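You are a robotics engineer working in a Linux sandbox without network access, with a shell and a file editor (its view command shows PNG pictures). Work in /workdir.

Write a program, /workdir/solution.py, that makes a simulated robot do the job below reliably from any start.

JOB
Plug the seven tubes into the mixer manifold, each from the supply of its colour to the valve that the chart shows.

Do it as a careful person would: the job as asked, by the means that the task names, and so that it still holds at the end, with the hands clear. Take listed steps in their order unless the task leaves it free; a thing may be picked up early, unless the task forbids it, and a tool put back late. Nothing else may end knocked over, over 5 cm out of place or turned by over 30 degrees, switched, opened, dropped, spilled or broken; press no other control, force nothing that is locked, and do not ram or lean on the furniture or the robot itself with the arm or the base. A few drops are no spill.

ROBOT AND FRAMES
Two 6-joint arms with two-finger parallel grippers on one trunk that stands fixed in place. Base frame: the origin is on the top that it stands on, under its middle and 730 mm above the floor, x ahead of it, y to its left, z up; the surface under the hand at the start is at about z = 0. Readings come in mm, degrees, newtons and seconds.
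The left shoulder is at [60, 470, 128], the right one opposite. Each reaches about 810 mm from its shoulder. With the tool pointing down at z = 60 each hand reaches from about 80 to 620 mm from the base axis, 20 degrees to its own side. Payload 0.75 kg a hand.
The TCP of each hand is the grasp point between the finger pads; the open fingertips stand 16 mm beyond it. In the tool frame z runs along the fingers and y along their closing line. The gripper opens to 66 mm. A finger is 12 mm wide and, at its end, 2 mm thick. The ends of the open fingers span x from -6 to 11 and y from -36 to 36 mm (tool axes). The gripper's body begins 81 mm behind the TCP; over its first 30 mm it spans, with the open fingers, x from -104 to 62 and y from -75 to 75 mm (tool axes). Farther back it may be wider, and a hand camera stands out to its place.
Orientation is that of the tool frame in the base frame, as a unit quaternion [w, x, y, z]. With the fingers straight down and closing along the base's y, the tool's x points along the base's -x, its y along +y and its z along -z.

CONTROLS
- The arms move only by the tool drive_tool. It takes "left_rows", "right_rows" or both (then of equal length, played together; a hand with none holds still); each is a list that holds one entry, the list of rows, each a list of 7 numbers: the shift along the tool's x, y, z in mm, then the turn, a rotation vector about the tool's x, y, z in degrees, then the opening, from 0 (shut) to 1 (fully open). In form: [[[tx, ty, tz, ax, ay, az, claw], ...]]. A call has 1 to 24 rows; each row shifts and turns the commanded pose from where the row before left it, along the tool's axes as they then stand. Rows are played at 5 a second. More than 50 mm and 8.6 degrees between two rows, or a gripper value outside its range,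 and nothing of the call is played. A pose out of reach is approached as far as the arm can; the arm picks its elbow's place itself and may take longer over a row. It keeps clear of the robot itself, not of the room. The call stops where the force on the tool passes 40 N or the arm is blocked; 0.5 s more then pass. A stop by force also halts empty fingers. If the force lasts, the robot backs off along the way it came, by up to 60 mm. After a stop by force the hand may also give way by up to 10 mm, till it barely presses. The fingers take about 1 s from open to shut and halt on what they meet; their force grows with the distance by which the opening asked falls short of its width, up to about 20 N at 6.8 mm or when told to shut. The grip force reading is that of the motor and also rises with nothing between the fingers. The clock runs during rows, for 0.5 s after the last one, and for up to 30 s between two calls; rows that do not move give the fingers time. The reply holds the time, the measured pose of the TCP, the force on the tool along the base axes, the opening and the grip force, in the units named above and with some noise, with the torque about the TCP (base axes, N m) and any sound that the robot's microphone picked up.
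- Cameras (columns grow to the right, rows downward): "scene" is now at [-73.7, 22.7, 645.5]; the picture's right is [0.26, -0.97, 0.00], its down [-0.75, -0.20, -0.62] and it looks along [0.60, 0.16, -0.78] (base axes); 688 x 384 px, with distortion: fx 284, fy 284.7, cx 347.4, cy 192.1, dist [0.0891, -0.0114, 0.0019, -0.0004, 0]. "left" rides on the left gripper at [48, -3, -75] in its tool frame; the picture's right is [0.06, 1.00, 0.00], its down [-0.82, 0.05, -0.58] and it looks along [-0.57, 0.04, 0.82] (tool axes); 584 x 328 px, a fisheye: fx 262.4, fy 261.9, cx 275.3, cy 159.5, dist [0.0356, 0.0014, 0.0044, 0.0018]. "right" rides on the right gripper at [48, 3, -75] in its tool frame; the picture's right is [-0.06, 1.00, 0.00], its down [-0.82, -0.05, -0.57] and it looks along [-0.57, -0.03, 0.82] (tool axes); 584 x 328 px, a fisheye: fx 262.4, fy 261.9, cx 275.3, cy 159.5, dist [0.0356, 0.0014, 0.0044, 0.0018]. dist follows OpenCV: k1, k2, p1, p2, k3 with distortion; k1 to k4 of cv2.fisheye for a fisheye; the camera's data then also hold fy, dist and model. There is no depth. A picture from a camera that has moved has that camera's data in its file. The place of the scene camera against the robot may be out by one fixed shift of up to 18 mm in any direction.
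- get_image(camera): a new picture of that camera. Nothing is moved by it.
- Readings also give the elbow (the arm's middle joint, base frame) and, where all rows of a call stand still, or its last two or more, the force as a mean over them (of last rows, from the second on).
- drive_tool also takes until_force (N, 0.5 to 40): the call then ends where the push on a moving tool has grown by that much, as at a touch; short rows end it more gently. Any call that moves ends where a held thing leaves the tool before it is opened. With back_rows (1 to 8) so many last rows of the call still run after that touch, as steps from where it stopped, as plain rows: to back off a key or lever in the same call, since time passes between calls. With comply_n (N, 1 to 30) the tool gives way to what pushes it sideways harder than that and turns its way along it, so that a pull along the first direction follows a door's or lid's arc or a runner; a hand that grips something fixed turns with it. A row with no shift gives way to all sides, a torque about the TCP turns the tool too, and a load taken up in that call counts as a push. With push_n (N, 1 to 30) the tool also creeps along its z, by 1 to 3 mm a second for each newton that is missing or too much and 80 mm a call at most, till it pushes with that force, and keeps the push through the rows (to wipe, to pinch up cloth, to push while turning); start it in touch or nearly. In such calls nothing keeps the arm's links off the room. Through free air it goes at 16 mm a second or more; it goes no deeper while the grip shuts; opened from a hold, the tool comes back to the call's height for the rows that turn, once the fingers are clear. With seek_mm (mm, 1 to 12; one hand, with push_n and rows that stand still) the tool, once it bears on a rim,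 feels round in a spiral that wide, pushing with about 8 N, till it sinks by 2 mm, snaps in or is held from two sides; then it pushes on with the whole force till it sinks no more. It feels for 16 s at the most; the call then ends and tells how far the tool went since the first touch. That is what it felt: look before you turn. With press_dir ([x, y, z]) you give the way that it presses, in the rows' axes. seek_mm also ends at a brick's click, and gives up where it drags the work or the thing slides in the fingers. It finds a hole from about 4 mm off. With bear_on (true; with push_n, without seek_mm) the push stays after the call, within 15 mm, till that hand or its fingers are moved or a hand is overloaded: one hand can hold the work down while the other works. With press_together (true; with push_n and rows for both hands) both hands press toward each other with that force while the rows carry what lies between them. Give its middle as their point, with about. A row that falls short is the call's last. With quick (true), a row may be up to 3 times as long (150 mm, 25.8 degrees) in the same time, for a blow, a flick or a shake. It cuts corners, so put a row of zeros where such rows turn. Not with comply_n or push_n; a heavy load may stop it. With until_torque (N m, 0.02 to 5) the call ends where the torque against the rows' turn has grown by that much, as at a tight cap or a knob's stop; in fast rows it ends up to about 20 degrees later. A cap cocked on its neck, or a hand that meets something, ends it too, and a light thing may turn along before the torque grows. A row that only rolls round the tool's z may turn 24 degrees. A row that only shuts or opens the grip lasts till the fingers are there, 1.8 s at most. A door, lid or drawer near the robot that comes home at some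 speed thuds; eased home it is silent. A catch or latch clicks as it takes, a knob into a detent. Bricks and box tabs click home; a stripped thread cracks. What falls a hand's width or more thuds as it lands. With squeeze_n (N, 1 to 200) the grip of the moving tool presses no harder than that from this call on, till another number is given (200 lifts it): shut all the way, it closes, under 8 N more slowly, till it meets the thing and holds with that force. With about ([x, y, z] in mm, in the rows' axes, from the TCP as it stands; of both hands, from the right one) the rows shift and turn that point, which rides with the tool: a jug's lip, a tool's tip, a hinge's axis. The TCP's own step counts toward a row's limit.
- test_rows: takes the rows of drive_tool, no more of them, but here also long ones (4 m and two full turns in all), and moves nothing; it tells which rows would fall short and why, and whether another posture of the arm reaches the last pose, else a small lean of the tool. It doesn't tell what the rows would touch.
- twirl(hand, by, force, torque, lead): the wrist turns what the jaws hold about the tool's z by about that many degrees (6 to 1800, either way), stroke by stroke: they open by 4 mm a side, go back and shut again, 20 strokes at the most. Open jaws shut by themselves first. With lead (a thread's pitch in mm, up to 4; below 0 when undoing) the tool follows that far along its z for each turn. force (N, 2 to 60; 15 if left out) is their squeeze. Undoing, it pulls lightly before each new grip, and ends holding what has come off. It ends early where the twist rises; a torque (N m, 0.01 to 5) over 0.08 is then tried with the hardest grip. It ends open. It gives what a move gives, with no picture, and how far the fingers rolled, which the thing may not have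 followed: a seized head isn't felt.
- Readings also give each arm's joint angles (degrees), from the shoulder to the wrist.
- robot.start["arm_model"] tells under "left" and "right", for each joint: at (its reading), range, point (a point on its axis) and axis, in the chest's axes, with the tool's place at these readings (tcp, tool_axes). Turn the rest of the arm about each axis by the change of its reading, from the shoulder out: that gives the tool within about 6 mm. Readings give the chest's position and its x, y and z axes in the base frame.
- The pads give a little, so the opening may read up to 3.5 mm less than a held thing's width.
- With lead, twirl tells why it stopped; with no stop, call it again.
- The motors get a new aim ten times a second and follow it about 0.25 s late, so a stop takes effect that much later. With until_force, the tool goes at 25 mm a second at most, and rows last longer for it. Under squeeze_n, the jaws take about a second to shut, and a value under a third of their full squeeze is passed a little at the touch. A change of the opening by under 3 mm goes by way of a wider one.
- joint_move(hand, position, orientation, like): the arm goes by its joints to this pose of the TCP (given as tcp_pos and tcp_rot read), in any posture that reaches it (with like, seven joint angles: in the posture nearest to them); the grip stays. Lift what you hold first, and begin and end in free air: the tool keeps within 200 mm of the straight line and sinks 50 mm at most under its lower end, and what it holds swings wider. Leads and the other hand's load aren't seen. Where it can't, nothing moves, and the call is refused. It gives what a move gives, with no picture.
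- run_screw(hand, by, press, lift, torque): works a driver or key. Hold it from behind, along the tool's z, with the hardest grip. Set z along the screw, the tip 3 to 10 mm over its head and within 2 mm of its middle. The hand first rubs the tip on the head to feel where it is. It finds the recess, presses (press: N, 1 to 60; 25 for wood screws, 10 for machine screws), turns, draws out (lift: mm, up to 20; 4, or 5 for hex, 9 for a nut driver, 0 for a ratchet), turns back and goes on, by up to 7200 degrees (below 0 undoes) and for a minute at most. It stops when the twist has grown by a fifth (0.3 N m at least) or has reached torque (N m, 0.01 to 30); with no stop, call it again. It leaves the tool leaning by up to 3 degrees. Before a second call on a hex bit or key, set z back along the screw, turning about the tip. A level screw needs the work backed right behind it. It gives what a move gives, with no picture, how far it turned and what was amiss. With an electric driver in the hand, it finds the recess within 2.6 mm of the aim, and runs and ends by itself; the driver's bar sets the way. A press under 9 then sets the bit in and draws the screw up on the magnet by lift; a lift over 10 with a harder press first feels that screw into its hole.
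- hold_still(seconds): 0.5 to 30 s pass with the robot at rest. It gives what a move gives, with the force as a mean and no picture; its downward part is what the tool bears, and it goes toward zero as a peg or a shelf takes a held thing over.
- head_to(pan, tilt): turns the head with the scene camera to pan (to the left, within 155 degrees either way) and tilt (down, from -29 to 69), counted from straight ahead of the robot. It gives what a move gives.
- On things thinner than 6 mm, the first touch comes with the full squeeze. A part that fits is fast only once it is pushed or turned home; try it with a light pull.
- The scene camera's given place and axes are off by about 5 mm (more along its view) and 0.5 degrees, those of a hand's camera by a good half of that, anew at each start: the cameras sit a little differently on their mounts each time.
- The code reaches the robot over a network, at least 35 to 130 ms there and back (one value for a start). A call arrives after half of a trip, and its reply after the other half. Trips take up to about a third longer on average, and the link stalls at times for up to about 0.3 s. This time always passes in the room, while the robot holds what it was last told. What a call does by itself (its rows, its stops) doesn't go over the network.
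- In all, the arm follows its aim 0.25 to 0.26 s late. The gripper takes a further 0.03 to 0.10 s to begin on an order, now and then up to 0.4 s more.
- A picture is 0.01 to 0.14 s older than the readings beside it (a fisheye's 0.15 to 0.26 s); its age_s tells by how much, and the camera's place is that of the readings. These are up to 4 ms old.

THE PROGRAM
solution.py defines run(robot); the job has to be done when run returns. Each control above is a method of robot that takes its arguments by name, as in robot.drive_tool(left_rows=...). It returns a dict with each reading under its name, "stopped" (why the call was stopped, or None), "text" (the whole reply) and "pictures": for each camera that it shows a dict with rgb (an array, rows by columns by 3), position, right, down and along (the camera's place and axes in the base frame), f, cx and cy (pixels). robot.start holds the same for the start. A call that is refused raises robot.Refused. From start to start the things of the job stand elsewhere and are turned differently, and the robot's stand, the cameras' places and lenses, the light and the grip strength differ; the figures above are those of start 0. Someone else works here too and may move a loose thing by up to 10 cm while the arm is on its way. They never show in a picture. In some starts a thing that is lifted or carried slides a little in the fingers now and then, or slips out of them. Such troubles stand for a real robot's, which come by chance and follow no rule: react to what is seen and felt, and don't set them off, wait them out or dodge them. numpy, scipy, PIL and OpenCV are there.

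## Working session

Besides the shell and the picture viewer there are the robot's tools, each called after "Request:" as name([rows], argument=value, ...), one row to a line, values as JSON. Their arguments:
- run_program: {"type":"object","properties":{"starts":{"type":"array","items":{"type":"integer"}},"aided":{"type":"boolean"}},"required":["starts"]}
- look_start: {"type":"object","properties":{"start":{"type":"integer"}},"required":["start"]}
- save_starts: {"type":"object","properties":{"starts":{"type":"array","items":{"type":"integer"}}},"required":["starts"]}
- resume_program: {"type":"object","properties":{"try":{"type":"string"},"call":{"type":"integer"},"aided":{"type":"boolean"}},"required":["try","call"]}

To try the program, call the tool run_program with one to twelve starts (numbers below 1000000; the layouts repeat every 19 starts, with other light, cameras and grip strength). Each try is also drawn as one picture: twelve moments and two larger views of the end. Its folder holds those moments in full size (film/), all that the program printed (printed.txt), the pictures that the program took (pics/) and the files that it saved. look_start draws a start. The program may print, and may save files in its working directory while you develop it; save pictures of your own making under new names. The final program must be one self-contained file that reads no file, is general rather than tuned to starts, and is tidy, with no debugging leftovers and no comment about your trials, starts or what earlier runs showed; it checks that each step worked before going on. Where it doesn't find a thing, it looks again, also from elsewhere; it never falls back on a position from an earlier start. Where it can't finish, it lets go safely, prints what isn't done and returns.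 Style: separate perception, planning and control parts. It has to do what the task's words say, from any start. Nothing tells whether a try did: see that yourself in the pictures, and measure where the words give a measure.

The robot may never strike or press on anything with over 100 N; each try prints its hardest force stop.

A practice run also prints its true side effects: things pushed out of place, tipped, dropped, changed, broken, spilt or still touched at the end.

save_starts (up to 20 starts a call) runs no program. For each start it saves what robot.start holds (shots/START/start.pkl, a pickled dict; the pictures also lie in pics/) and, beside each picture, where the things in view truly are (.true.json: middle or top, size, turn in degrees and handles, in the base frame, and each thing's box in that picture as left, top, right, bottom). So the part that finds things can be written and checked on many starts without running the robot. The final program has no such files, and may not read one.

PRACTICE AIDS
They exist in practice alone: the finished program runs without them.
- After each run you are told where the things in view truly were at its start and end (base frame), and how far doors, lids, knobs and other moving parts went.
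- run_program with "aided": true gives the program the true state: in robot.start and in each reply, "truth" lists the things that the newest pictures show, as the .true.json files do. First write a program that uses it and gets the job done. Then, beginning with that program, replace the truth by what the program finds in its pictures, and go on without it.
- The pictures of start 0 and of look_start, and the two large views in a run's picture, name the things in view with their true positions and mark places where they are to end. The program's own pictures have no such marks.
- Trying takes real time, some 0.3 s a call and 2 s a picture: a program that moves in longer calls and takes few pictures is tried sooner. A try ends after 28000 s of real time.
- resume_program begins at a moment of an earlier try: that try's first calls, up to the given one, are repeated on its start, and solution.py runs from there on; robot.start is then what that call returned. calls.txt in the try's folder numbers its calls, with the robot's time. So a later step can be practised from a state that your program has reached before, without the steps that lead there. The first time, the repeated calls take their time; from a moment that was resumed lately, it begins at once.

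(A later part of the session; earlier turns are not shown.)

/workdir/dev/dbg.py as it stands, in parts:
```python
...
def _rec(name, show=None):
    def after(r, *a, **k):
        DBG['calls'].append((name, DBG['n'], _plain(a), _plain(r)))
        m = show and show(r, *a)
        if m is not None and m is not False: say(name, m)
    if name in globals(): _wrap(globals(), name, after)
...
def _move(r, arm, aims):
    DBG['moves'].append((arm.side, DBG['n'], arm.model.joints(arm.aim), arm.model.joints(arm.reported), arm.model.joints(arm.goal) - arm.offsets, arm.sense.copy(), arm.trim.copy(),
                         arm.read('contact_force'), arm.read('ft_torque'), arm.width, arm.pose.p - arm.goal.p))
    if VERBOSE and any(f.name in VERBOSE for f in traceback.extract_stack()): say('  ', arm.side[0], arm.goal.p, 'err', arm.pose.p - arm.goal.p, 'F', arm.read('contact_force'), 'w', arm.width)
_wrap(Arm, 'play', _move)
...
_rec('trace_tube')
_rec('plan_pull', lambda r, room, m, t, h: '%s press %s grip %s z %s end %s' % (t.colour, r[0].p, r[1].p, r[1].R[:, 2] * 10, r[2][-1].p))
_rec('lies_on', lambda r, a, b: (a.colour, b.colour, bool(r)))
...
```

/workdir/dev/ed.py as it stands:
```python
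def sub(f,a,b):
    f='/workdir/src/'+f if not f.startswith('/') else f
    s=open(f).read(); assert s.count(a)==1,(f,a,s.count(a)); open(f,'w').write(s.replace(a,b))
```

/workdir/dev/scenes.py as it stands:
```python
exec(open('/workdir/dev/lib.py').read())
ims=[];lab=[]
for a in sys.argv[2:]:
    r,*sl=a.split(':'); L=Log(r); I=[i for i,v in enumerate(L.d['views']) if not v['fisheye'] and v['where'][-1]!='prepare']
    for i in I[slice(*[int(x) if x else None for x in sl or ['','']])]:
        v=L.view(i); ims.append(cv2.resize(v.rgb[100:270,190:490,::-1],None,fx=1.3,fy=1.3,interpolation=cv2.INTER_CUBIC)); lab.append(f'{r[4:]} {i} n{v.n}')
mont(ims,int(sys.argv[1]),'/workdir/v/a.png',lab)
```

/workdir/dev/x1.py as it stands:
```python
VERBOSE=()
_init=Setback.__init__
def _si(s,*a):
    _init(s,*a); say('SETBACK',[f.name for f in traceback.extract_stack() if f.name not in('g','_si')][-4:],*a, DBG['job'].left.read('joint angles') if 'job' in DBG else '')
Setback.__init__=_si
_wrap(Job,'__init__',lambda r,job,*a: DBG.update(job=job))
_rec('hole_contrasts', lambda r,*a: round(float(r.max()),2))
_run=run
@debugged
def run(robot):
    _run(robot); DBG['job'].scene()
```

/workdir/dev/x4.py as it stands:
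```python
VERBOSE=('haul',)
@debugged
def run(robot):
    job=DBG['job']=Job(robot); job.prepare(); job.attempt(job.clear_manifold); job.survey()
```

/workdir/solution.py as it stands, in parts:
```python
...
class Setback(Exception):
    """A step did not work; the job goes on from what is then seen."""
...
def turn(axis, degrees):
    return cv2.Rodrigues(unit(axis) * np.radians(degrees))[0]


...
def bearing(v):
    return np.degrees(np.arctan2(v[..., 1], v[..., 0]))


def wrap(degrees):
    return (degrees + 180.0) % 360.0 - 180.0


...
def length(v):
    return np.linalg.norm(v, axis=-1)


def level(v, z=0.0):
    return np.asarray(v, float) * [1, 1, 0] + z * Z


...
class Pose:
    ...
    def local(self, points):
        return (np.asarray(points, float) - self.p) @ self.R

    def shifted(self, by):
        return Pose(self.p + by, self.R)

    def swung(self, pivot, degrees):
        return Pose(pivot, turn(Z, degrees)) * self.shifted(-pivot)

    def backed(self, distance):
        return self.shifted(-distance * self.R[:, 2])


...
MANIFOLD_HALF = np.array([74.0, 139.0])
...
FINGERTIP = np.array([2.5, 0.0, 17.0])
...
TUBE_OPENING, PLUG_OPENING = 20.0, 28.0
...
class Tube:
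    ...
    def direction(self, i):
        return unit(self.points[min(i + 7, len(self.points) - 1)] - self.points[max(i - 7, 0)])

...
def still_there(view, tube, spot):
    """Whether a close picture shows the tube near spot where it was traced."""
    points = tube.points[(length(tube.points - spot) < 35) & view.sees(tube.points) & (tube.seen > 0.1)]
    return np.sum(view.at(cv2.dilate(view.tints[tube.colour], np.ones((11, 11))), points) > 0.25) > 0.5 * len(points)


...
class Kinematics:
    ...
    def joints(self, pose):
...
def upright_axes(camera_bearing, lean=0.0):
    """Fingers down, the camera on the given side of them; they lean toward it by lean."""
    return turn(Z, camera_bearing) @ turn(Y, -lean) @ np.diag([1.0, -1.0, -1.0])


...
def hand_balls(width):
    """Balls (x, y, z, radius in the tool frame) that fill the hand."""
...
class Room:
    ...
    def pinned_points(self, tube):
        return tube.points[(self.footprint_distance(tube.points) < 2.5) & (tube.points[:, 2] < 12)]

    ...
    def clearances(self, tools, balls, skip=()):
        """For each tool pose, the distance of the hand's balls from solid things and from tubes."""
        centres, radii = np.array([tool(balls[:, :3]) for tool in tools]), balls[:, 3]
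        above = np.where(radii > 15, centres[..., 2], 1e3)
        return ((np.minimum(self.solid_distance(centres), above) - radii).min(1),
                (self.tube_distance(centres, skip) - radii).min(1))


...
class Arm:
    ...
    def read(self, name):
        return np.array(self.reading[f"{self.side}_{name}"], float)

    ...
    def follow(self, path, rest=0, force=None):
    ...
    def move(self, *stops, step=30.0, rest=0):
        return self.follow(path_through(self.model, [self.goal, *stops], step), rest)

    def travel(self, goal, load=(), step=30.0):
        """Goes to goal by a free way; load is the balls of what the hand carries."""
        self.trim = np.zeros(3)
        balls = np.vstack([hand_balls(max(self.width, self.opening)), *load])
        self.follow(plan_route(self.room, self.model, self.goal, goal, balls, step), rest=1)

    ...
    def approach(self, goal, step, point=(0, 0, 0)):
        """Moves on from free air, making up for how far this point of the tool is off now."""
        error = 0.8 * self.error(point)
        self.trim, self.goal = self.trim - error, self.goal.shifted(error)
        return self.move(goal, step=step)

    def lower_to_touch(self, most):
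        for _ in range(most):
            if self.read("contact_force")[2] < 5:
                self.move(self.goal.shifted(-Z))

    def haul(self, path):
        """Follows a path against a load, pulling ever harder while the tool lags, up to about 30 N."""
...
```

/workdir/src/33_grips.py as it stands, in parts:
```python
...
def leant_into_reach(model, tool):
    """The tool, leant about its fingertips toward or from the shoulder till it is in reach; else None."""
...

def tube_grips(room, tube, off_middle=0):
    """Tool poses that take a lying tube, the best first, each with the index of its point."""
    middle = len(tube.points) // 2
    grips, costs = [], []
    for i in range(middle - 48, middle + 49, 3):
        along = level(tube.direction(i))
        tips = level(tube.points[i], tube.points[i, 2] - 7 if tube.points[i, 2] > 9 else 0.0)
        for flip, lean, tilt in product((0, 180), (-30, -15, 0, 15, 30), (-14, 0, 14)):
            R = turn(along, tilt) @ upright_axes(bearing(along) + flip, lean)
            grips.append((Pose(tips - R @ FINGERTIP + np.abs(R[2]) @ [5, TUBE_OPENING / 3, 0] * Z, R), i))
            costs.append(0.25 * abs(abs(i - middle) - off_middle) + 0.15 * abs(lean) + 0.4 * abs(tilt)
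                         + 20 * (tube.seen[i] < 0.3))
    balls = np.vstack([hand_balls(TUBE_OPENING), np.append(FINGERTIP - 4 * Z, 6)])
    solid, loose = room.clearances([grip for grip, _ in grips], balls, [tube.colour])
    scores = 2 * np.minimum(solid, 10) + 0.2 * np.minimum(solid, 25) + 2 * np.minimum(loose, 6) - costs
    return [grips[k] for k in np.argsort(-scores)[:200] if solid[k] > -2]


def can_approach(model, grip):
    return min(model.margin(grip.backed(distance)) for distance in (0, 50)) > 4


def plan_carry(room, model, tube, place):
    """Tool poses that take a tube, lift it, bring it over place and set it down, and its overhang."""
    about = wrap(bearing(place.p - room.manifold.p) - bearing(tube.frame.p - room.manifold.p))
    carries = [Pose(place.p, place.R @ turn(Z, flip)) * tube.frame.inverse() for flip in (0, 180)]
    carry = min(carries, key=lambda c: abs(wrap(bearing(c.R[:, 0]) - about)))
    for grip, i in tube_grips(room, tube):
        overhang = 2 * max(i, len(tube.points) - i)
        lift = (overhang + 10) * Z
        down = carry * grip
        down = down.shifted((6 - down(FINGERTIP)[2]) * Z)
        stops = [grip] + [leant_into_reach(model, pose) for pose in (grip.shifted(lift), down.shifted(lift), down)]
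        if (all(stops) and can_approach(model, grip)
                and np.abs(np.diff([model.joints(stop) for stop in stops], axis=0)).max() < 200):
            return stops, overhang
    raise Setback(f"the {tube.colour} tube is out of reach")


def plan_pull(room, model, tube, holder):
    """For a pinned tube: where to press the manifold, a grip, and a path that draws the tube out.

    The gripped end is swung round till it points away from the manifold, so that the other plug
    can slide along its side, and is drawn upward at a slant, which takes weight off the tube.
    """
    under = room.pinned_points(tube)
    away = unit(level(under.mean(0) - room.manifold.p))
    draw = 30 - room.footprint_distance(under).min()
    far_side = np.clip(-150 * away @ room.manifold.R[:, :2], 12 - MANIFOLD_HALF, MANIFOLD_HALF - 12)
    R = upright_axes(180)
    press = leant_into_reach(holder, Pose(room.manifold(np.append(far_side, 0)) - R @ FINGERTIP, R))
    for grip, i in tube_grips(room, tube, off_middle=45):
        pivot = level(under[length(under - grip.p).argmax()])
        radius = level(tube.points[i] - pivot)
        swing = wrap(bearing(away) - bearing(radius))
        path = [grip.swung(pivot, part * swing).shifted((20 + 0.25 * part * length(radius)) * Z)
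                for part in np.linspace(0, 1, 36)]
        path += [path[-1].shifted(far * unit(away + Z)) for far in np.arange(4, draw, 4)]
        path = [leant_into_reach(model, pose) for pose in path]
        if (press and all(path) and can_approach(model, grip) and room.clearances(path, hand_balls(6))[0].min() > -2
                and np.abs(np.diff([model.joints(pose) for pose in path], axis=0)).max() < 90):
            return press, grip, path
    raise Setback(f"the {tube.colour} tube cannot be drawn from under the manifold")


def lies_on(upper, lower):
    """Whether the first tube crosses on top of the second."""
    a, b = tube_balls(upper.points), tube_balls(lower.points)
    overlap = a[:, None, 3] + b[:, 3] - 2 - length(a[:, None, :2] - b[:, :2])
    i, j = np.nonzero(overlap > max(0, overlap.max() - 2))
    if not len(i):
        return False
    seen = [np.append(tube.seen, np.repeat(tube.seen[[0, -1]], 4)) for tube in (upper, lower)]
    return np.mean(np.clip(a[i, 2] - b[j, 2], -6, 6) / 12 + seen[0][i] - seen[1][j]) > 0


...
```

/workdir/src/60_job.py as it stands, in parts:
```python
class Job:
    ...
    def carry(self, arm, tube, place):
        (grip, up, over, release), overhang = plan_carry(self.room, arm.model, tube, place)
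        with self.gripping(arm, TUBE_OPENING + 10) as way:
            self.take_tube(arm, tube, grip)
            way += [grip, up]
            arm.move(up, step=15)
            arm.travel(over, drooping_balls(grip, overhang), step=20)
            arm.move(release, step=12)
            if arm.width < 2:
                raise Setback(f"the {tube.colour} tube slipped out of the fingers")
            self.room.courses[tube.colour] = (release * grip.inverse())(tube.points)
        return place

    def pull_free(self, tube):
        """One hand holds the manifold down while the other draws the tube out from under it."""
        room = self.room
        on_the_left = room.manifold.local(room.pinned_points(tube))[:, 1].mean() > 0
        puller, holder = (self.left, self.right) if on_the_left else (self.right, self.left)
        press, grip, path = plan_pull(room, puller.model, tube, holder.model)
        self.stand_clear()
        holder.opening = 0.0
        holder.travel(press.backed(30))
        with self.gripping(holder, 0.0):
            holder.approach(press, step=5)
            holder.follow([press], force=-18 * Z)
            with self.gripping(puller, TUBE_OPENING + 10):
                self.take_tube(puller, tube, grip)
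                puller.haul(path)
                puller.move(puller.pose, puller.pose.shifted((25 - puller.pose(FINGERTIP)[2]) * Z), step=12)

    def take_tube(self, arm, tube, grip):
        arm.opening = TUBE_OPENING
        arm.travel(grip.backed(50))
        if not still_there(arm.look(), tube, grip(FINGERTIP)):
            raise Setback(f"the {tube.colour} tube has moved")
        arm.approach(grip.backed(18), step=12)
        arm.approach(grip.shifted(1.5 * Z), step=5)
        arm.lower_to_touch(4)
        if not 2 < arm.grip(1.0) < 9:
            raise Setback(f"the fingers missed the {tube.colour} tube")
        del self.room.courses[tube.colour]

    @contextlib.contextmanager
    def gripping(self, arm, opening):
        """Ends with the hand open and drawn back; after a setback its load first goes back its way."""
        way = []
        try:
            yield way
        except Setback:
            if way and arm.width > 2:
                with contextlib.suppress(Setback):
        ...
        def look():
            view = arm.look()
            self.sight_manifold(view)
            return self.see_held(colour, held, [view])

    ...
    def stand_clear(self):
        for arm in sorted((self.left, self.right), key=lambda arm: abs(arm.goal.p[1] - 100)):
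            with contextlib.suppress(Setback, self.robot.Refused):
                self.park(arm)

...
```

```bash
cd /workdir; mkdir -p keep; cp -r src keep/src_025; cat > /tmp/e.py <<'EOF'
exec(open('/workdir/dev/ed.py').read())
s=open('/workdir/src/33_grips.py').read()
a=s.index('def plan_pull('); b=s.index('def lies_on')
s=s[:a]+'''def plan_release(room, tube):
    """For a tube under the manifold: the end to swing, its pivot and aim, and the spot to press.

    Pressing that spot tips the manifold off the part that is swung. A tube that lies right across
    takes two turns: the first leaves it under a corner only.
    """
    under, ends = room.pinned_points(tube), tube.points[[0, -1]]
    side = np.sign(room.manifold.local(under)[:, 1].mean())
    end = ends[np.argmin(room.manifold.local(ends) @ [0.1, side, 0])]
    pivot = level(under[length(under - end).argmax()])
    face = np.sign(room.manifold.local(end)[0])
    if side * room.manifold.local(pivot)[1] < MANIFOLD_HALF[1] - 20:
        aim, spot = room.manifold([-10 * face, side * MANIFOLD_HALF[1], 0]) - pivot, (-30 * face, -115 * side, 0)
    else:
        aim, spot = room.manifold.R @ [face, 0.6 * side, 0], (-58 * face, 120 * side, 0)
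    return end, pivot, bearing(aim), room.manifold(spot)


def plan_press(model, spot):
    """Shut fingertips on a spot, with the hand's long side toward its own shoulder."""
    R = upright_axes(bearing(spot - model.shoulder), 10)
    press = leant_into_reach(model, Pose(spot - R @ FINGERTIP, R))
    if press is None:
        raise Setback("the manifold cannot be held down")
    return press


def plan_swing(room, model, tube, end, pivot, aim, press):
    """A grip near one end of a tube and the path that swings it to aim, clear of the other hand."""
    balls = hand_balls(PLUG_OPENING)
    for grip, i in tube_grips(room, tube, np.flatnonzero(length(tube.points - end) < 50)[::2], PLUG_OPENING):
        radius = tube.points[i] - pivot
        swing = wrap(aim - bearing(radius))
        angles = np.linspace(0, swing, int(abs(swing) * length(radius) / 350) + 2)
        path = [leant_into_reach(model, grip.swung(pivot, angle).shifted(14 * Z)) for angle in angles]
        if not (all(path) and can_approach(model, grip)):
            continue
        apart = min((length(pose(balls[:, None, :3]) - press(balls[:, :3])) - balls[:, None, 3] - balls[:, 3]).min()
                    for pose in [grip.backed(50), *path, path[-1].backed(50)])
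        if (apart > 25 and room.clearances(path, hand_balls(6))[0].min() > -4
                and np.abs(np.diff([model.joints(pose) for pose in path], axis=0)).max() < 90):
            return grip, path
    raise Setback(f"the {tube.colour} tube cannot be drawn from under the manifold")


'''+s[b:]
a=s.index('def tube_grips('); b=s.index('def can_approach')
s=s[:a]+'''def tube_grips(room, tube, indices, opening):
    """Tool poses that take a lying tube at one of these points, the best first, each with its index."""
    grips, costs = [], []
    for i in indices:
        along = level(tube.direction(i))
        tips = level(tube.points[i], tube.points[i, 2] - 7 if tube.points[i, 2] > 9 else 0.0)
        for flip, lean, tilt in product((0, 180), (-30, -15, 0, 15, 30), (-14, 0, 14)):
            R = turn(along, tilt) @ upright_axes(bearing(along) + flip, lean)
            grips.append((Pose(tips - R @ FINGERTIP + np.abs(R[2]) @ [5, opening / 3, 0] * Z, R), i))
            costs.append(0.25 * abs(i - np.mean(indices)) + 0.15 * abs(lean) + 0.4 * abs(tilt) + 20 * (tube.seen[i] < 0.3))
    balls = np.vstack([hand_balls(opening), np.append(FINGERTIP - 4 * Z, 6)])
    solid, loose = room.clearances([grip for grip, _ in grips], balls, [tube.colour])
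    scores = 2 * np.minimum(solid, 10) + 0.2 * np.minimum(solid, 25) + 2 * np.minimum(loose, 6) - costs
    return [grips[k] for k in np.argsort(-scores)[:200] if solid[k] > -2]


'''+s[b:]
open('/workdir/src/33_grips.py','w').write(s)
sub('33_grips.py','tube_grips(room, tube):','tube_grips(room, tube, range(12, len(tube.points) - 11, 3), TUBE_OPENING):')
s=open('/workdir/src/60_job.py').read()
a=s.index('    def pull_free('); b=s.index('    @contextlib.contextmanager')
s=s[:a]+'''    def pull_free(self, tube):
        """One hand holds the manifold down while the other swings the tube out from under it."""
        room = self.room
        end, pivot, aim, spot = plan_release(room, tube)
        holder, puller = (self.left, self.right) if room.manifold.local(spot)[1] > 0 else (self.right, self.left)
        press = plan_press(holder.model, spot)
        grip, path = plan_swing(room, puller.model, tube, end, pivot, aim, press)
        self.stand_clear()
        with self.gripping(puller, PLUG_OPENING):
            self.take_tube(puller, tube, grip, PLUG_OPENING)
            holder.opening = 0.0
            holder.travel(press.backed(30))
            with self.gripping(holder, 0.0):
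                holder.approach(press.shifted(4 * Z), step=5)
                holder.lower_to_touch(8)
                holder.follow([holder.goal], force=-14 * Z)
                puller.haul(path)
                puller.move(puller.pose)

    def take_tube(self, arm, tube, grip, opening):
        arm.opening = opening
        arm.travel(grip.backed(50))
        if not still_there(arm.look(), tube, grip(FINGERTIP)):
            raise Setback(f"the {tube.colour} tube has moved")
        arm.approach(grip.backed(18), step=12)
        arm.approach(grip.shifted(1.5 * Z), step=5)
        arm.lower_to_touch(4)
        if not 2 < arm.grip(1.0) < opening - 11:
            raise Setback(f"the fingers missed the {tube.colour} tube")
        del self.room.courses[tube.colour]

'''+s[b:]
open('/workdir/src/60_job.py','w').write(s)
sub('60_job.py','self.take_tube(arm, tube, grip)','self.take_tube(arm, tube, grip, TUBE_OPENING)')
sub('/workdir/dev/dbg.py','''_rec('plan_pull', lambda r, room, m, t, h: '%s press %s grip %s z %s end %s' % (t.colour, r[0].p, r[1].p, r[1].R[:, 2] * 10, r[2][-1].p))''','''_rec('plan_release', lambda r, room, t: '%s end %s pivot %s aim %.0f spot %s M %s %.0f' % (t.colour, *r, room.manifold.p, bearing(room.manifold.R[:, 0])))
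_rec('plan_swing', lambda r, *a: 'grip %s z %s end %s' % (r[0].p, r[0].R[:, 2] * 10, r[1][-1].p))''')
sub('/workdir/dev/dbg.py',"""'w', arm.width)""","""'w', arm.width, 'o', np.array(arm.reading[('left' if arm.side=='right' else 'right')+'_contact_force']))""")
EOF
python3 /tmp/e.py; cat > dev/b4.sh <<'EOF'
cd /workdir; bash dev/build.sh dev/dbg.py dev/x1.py dev/x4.py; sed -i 's/for _ in range(12):/for _ in range(%s):/' solution.py; sed -i "s/range(%s)/range(${1:-4})/" solution.py
EOF
cat > dev/p4.sh <<'EOF'
cd /workdir; n=$(ls runs | tail -1 | cut -c1-3); python3 dev/scenes.py 4 $(ls runs | grep ^$n | sed "s/$/:${S:-0}:-1/"); for d in runs/${n}_*; do echo == $d; grep -v -e track_man -e ' cal ' -e '^Setback' -e lies_on -e plan_carry $d/printed.txt | tr -s ' ' | tr -d "'" | sed 's/SETBACK \[[a-z_, ]*\]//;s/ err \[[^]]*\]//' | cut -c1-170 | awk -v k=${1:-3} '($3!="l" && $3!="r") || NR%k==0'; done
EOF
bash dev/b4.sh 4
```

```text
1838 solution.py
```

Request:
run_program(starts=[46], aided=true)

```text
start 46: the program ran to its end; ended at 118 s after 60 calls; force stops 0; side effects: none; picture: runs/026_start46/film.png
truly, at the start (base frame, mm): brown tube middle [220.0, 338.0, 6.0]; brown plug middle [109.0, 288.0, 7.0], turned 114.0 degrees; brown plug middle [331.0, 388.0, 8.0], turned 115.0 degrees; white tube middle [267.0, -118.0, 6.0]; white plug middle [160.0, -176.0, 7.0], turned 118.0 degrees; white plug middle [374.0, -58.0, 8.0], turned 120.0 degrees; yellow tube middle [409.0, 530.0, 5.0]; yellow plug middle [287.0, 522.0, 7.0], turned 94.0 degrees; yellow plug middle [531.0, 538.0, 7.0], turned 94.0 degrees; green tube middle [329.0, 115.0, 6.0]; green plug middle [207.0, 115.0, 21.0], turned 89.0 degrees; green plug middle [453.0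, 115.0, 18.0], turned 94.0 degrees; orange tube middle [315.0, 374.0, 5.0]; orange plug middle [193.0, 379.0, 7.0], turned 88.0 degrees; orange plug middle [437.0, 369.0, 7.0], turned 88.0 degrees; blue tube middle [331.0, -79.0, 5.0]
truly, at the end (base frame, mm): brown tube middle [220.0, 338.0, 6.0]; brown plug middle [109.0, 288.0, 7.0], turned 114.0 degrees; brown plug middle [331.0, 388.0, 8.0], turned 115.0 degrees; white tube middle [267.0, -118.0, 6.0]; white plug middle [160.0, -176.0, 7.0], turned 118.0 degrees; white plug middle [374.0, -58.0, 8.0], turned 120.0 degrees; yellow tube middle [409.0, 530.0, 5.0]; yellow plug middle [287.0, 522.0, 7.0], turned 94.0 degrees; yellow plug middle [531.0, 538.0, 7.0], turned 94.0 degrees; green tube middle [329.0, 115.0, 6.0]; green plug middle [207.0, 115.0, 21.0], turned 89.0 degrees; green plug middle [453.0, 115.0, 18.0], turned 94.0 degrees; orange tube middle [315.0, 374.0, 5.0]; orange plug middle [193.0, 379.0, 7.0], turned 88.0 degrees; orange plug middle [437.0, 369.0, 7.0], turned 88.0 degrees; blue tube middle [331.0, -79.0, 5.0]
```

```bash
cd /workdir; bash dev/p4.sh
```

```text
== runs/026_start46
[40 80] plan_release green end [223.2 113.3 5.7] pivot [408.7 110.6 0. ] aim -137 spot [374.5 302.7 31.8] M [339.9 189. 34. ] -2
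[40 80]  the manifold cannot be held down [ 54.5 31.9 0. 56.9 10.1 111.2 51.2]
[46 91] plan_release green end [223.3 113.4 5.1] pivot [406.6 110.2 0. ] aim -136 spot [374.5 302.7 31.8] M [339.9 189. 34. ] -2
[46 91]  the manifold cannot be held down [ 54.4 31.8 0. 56.9 9.7 111. 51.2]
[52 103] plan_release green end [223.1 113.3 5.8] pivot [410.8 110. 0. ] aim -138 spot [374.5 302.7 31.8] M [339.9 189. 34. ] -2
[52 103]  the manifold cannot be held down [ 54.5 32.1 0. 56.7 9.8 111.2 51.1]
[58 113] plan_release green end [223.3 113.4 5.2] pivot [412.8 110.6 0. ] aim -138 spot [374.5 302.7 31.8] M [339.9 189. 34. ] -2
[58 113]  the manifold cannot be held down [ 54.5 32. 0. 56.4 9.6 111.2 51.1]
[60 118] real 103.36031818389893
 
```

View /workdir/v/a.png

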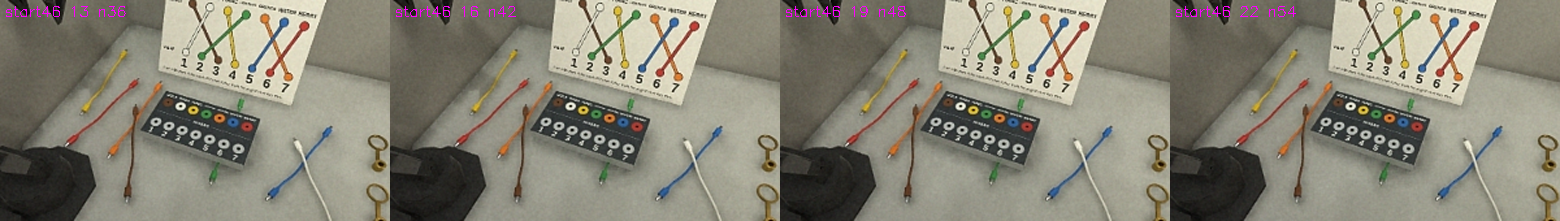

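```bash
cd /workdir && wc -l src/*.py && cat src/33_grips.py
```

```text
  142 src/00_head.py
  113 src/10_camera.py
  141 src/11_manifold.py
   32 src/12_chart.py
  106 src/13_tubes.py
  169 src/14_plug.py
   63 src/30_kinematics.py
   28 src/31_calibration.py
  157 src/32_room.py
  249 src/33_grips.py
  130 src/50_arm.py
  418 src/60_job.py
 1748 total


def view_pose(mount, eye, target, top):
    """The tool pose from which its camera at eye sees target between the fingertips."""
    along = unit(target - eye)
    right = unit(np.cross(along, top))
    axes = np.column_stack([right, np.cross(along, right), along]) @ turn(X, -10)
    return Pose(eye, axes) * mount.inverse()


def plan_views(room, arm, target, height, tops, lead=0.0):
    """Two tool poses side by side above target, the pictures' top toward one of the bearings."""
    inward = unit(level(arm.model.shoulder - target))
    now = arm.model.joints(arm.goal)
    pairs, scores = [], []
    for top, back, closer, aside, rise in product(heading(np.array(tops)), (-20, 40), (-70, 0, 60, 120), (-50, 0, 50),
                                                  (height, 0.8 * height)):
        eye = target + rise * Z + (back + lead) * top + closer * inward
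        tools = [view_pose(arm.mount, eye + (aside + side) * np.cross(Z, top), target + lead * top, top)
                 for side in (-45, 45)]
        pairs.append(tools)
        scores.append(3 * min(*map(arm.model.margin, tools), 10) - 0.02 * np.abs(arm.model.joints(tools[0]) - now).max()
                      - 0.04 * abs(closer) - 0.12 * abs(aside) + 0.08 * rise)
    clear = np.min(room.clearances(sum(pairs, []), hand_balls(66)), axis=0).reshape(-1, 2).min(1)
    return pairs[np.argmax(scores + np.minimum(clear, 25))]


def plug_grip(slant, depth):
    """The tool in a plug's frame: it comes from +x, and its tips reach depth mm past the axis."""
    R = grip_axes(Z, X, slant)
    return Pose(-depth * X - R @ FINGER_OUTLINE[0], R)


TABLE_GRIP, AIR_GRIP = plug_grip(42, BODY_RADIUS + 2), plug_grip(48, BODY_RADIUS + 2)


def straight_course(place):
    return place(np.outer(np.linspace(-0.5, 0.5, 25), (PLUG_SPACING + 2 * PIN_TIP) * X) + BODY_RADIUS * Z)


def plan_stage(room, colour):
    """Where to lay a tube in front of the manifold so that the plug at its +x end can be taken."""
    places = [Pose(np.array([x, room.manifold.p[1] + y, 0.0]), turn(Z, angle))
              for x, y, angle in product(range(70, 260, 10), range(-100, 1, 20), (65, 75, 85))]
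    courses = np.array([straight_course(place) for place in places])
    tools = [place * Pose(PLUG_SPACING / 2 * X + BODY_RADIUS * Z, plug_axes(X)) * TABLE_GRIP for place in places]
    solid, loose = room.clearances(tools, hand_balls(PLUG_OPENING), [colour])
    scores = (np.minimum(solid, 14) + np.minimum(loose, 14)
              + 0.7 * np.minimum(room.solid_distance(courses).min(1), 55)
              + 0.3 * np.minimum(room.tube_distance(courses, [colour]).min(1), 25)
              - [0.02 * length(place.p[:2] - (190, 130)) + 0.05 * abs(bearing(place.R[:, 0]) - 80) for place in places])
    return places[scores.argmax()]


def lies_at(tube, place):
    frame = tube.frame
    return length(frame.p - place.p) < 35 and abs(frame.R[:, 0] @ place.R[:, 1]) < 0.2


def plan_aside(room, tube, bounds):
    """A free place beside the manifold, within the bounds in which the tubes lay at first."""
    places = [Pose(np.array([x, y, 0.0]), turn(Z, angle))
              for x, y, angle in product(range(150, 560, 30), range(-200, 590, 10), range(-30, 31, 10))]
    courses = np.array([straight_course(place) for place in places])
    gaps = np.array([room.solid_distance(courses), room.tube_distance(courses, [tube.colour])]).min(-1)
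    scores = ((3 * np.minimum(gaps, 16) + 0.3 * np.minimum(gaps, 40)).sum(0)
              - 0.4 * np.maximum(box_distance(courses[..., :2], *bounds), 0).max(1)
              - 0.04 * length(courses[:, 12] - tube.frame.p))
    return places[scores.argmax()]


def leant_into_reach(model, tool):
    """The tool, leant about its fingertips toward or from the shoulder till it is in reach; else None."""
    tips = tool(FINGERTIP)
    for lean in (0, 10, -10, 20, -20, 30, -30):
        R = turn(np.cross(tips - model.shoulder, Z), lean) @ tool.R
        leant = Pose(tips - R @ FINGERTIP, R)
        if model.margin(leant) > 8 and angle_between(R[:, 2], -Z) < 50:
            return leant
    return None


def tube_grips(room, tube, indices, opening):
    """Tool poses that take a lying tube at one of these points, the best first, each with its index."""
    grips, costs = [], []
    for i in indices:
        along = level(tube.direction(i))
        tips = level(tube.points[i], tube.points[i, 2] - 7 if tube.points[i, 2] > 9 else 0.0)
        for flip, lean, tilt in product((0, 180), (-30, -15, 0, 15, 30), (-14, 0, 14)):
            R = turn(along, tilt) @ upright_axes(bearing(along) + flip, lean)
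            grips.append((Pose(tips - R @ FINGERTIP + np.abs(R[2]) @ [5, opening / 3, 0] * Z, R), i))
            costs.append(0.25 * abs(i - np.mean(indices)) + 0.15 * abs(lean) + 0.4 * abs(tilt) + 20 * (tube.seen[i] < 0.3))
    balls = np.vstack([hand_balls(opening), np.append(FINGERTIP - 4 * Z, 6)])
    solid, loose = room.clearances([grip for grip, _ in grips], balls, [tube.colour])
    scores = 2 * np.minimum(solid, 10) + 0.2 * np.minimum(solid, 25) + 2 * np.minimum(loose, 6) - costs
    return [grips[k] for k in np.argsort(-scores)[:200] if solid[k] > -2]


def can_approach(model, grip):
    return min(model.margin(grip.backed(distance)) for distance in (0, 50)) > 4


def plan_carry(room, model, tube, place):
    """Tool poses that take a tube, lift it, bring it over place and set it down, and its overhang."""
    about = wrap(bearing(place.p - room.manifold.p) - bearing(tube.frame.p - room.manifold.p))
    carries = [Pose(place.p, place.R @ turn(Z, flip)) * tube.frame.inverse() for flip in (0, 180)]
    carry = min(carries, key=lambda c: abs(wrap(bearing(c.R[:, 0]) - about)))
    for grip, i in tube_grips(room, tube, range(12, len(tube.points) - 11, 3), TUBE_OPENING):
        overhang = 2 * max(i, len(tube.points) - i)
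        lift = (overhang + 10) * Z
        down = carry * grip
        down = down.shifted((6 - down(FINGERTIP)[2]) * Z)
        stops = [grip] + [leant_into_reach(model, pose) for pose in (grip.shifted(lift), down.shifted(lift), down)]
        if (all(stops) and can_approach(model, grip)
                and np.abs(np.diff([model.joints(stop) for stop in stops], axis=0)).max() < 200):
            return stops, overhang
    raise Setback(f"the {tube.colour} tube is out of reach")


def plan_release(room, tube):
    """For a tube under the manifold: the end to swing, its pivot and aim, and the spot to press.

    Pressing that spot tips the manifold off the part that is swung. A tube that lies right across
    takes two turns: the first leaves it under a corner only.
    """
    under, ends = room.pinned_points(tube), tube.points[[0, -1]]
    side = np.sign(room.manifold.local(under)[:, 1].mean())
    end = ends[np.argmin(room.manifold.local(ends) @ [0.1, side, 0])]
    pivot = level(under[length(under - end).argmax()])
    face = np.sign(room.manifold.local(end)[0])
    if side * room.manifold.local(pivot)[1] < MANIFOLD_HALF[1] - 20:
        aim, spot = room.manifold([-10 * face, side * MANIFOLD_HALF[1], 0]) - pivot, (-30 * face, -115 * side, 0)
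    else:
        aim, spot = room.manifold.R @ [face, 0.6 * side, 0], (-58 * face, 120 * side, 0)
    return end, pivot, bearing(aim), room.manifold(spot)


def plan_press(model, spot):
    """Shut fingertips on a spot, with the hand's long side toward its own shoulder."""
    R = upright_axes(bearing(spot - model.shoulder), 10)
    press = leant_into_reach(model, Pose(spot - R @ FINGERTIP, R))
    if press is None:
        raise Setback("the manifold cannot be held down")
    return press


def plan_swing(room, model, tube, end, pivot, aim, press):
    """A grip near one end of a tube and the path that swings it to aim, clear of the other hand."""
    balls = hand_balls(PLUG_OPENING)
    for grip, i in tube_grips(room, tube, np.flatnonzero(length(tube.points - end) < 50)[::2], PLUG_OPENING):
        radius = tube.points[i] - pivot
        swing = wrap(aim - bearing(radius))
        angles = np.linspace(0, swing, int(abs(swing) * length(radius) / 350) + 2)
        path = [leant_into_reach(model, grip.swung(pivot, angle).shifted(14 * Z)) for angle in angles]
        if not (all(path) and can_approach(model, grip)):
            continue
        apart = min((length(pose(balls[:, None, :3]) - press(balls[:, :3])) - balls[:, None, 3] - balls[:, 3]).min()
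                    for pose in [grip.backed(50), *path, path[-1].backed(50)])
        if (apart > 25 and room.clearances(path, hand_balls(6))[0].min() > -4
                and np.abs(np.diff([model.joints(pose) for pose in path], axis=0)).max() < 90):
            return grip, path
    raise Setback(f"the {tube.colour} tube cannot be drawn from under the manifold")


def lies_on(upper, lower):
    """Whether the first tube crosses on top of the second."""
    a, b = tube_balls(upper.points), tube_balls(lower.points)
    overlap = a[:, None, 3] + b[:, 3] - 2 - length(a[:, None, :2] - b[:, :2])
    i, j = np.nonzero(overlap > max(0, overlap.max() - 2))
    if not len(i):
        return False
    seen = [np.append(tube.seen, np.repeat(tube.seen[[0, -1]], 4)) for tube in (upper, lower)]
    return np.mean(np.clip(a[i, 2] - b[j, 2], -6, 6) / 12 + seen[0][i] - seen[1][j]) > 0


def plan_hanging_grip(room, model, colour, plug, supply):
    """The side from which the hand can best take a hanging plug; None if there is none."""
    pin, options = plug.R[:, 2], []
    for roll in range(-90, 91, 15):
        side = turn(pin, roll) @ (unit(level(plug.p - supply.p)) + Z)
        grip = Pose(plug.p, plug_axes(pin, side)) * AIR_GRIP
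        tools = [grip.backed(back) for back in (0, 30, 70)]
        solid, loose = np.min(room.clearances(tools, hand_balls(PLUG_OPENING), [colour]), axis=1)
        margin = min(map(model.margin, tools))
        twist = angle_between(turn_onto(pin, -Z) @ plug_axes(pin, side)[:, 0], -X)
        if solid > 1 and loose > -6 and margin > 2 and model.joints(grip)[5] < 60:
            options.append((min(solid, 10) + 2 * min(loose, 8) + min(margin, 10) - 0.06 * twist - 0.08 * abs(roll), side))
    return max(options, key=lambda option: option[0])[1] if options else None


def leaning(side, toward=0.0, degrees=0.0):
    """Axes of a plug with the hand at one bearing and the tube leaning toward another."""
    return turn(heading(toward + 90), degrees) @ plug_axes(-Z, heading(side))


def plan_side(room, model, colour, seat, held, sides):
    """The hand's bearing from a socket: the first of sides that leaves room enough."""
    def score(side):
        tool = Pose(seat.p, leaning(side)) * held.inverse()
        tools = [tool, tool.shifted(40 * Z), tool.backed(40)]
        balls = hand_balls(PLUG_OPENING)
        solid = room.clearances(tools, balls[balls[:, 3] > 15])[0].min()
        loose = room.clearances(tools, balls, [colour])[1].min()
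        return 2 * min(solid, 10) + 0.5 * min(loose, 0) + 3 * min(*map(model.margin, tools), 8)

    return max(sides, key=lambda side: score(side) - 0.1 * abs(side - sides[0]))


def first_in_reach(model, held, plans):
    """The tool's path for the first list of plug poses that the arm can follow."""
    best, chosen = 0.0, None
    for stops in plans:
        tools = [stop * held.inverse() for stop in stops]
        if np.abs(np.diff([model.joints(tool) for tool in tools], axis=0)).max() > 170:
            continue
        path = path_through(model, tools, step=14)
        margin = min(*map(model.margin, path[2:]), 4)
        if margin > best:
            best, chosen = margin, path
        if best == 4:
            break
    if chosen is None:
        raise Setback("the arm cannot bring the plug to its socket")
    return chosen


def plan_raise(model, held, start, seat, side):
    """From the table to above a supply, so that the tube comes to bend toward the robot."""
    return first_in_reach(model, held, (
        [start, Pose(start.p + [15, -40, 110], turn(Z, yaw) @ start.R),
         Pose(np.array([max(start.p[0] + 60, 260), y, 200]), leaning(62, toward, 55)),
         Pose(np.array([seat.p[0] - 40, min(seat.p[1], y + 100), 230]), leaning(side + 10, 175, 35)),
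         Pose(level(seat.p, 160), leaning(side, 170, 20)), Pose(seat.p + 55 * Z, leaning(side, 170, 8))]
        for yaw, toward, y in product((-10, -25, 0), (205, 220, 235), (120, 60))))


def plan_arch(model, held, start, supply, seat, side):
    """Bends a tube from its supply over the other tubes to above its valve."""
    out, toward = bearing(start.p - supply.p), bearing(seat.p - supply.p)

    def stop(way, distance, height, lean, twist):
        return Pose(level(supply.p, height) + distance * heading(way),
                    leaning(side + twist + 0.3 * wrap(way - side), way + 180, lean))

    return first_in_reach(model, held, (
        [start, stop(out + swing, 160, max(120, start.p[2] + 25), 55, twist), stop(out + swing, 125, 175, lean, twist),
         stop(toward, 125, 175, lean - 10, twist), stop(toward, length(seat.p - supply.p) + 15, 135, 20, twist / 2),
         Pose(seat.p + 55 * Z, leaning(side))]
        for swing, lean, twist in product((0, 20, 40), (70, 55), (0, 25, -25))))
```

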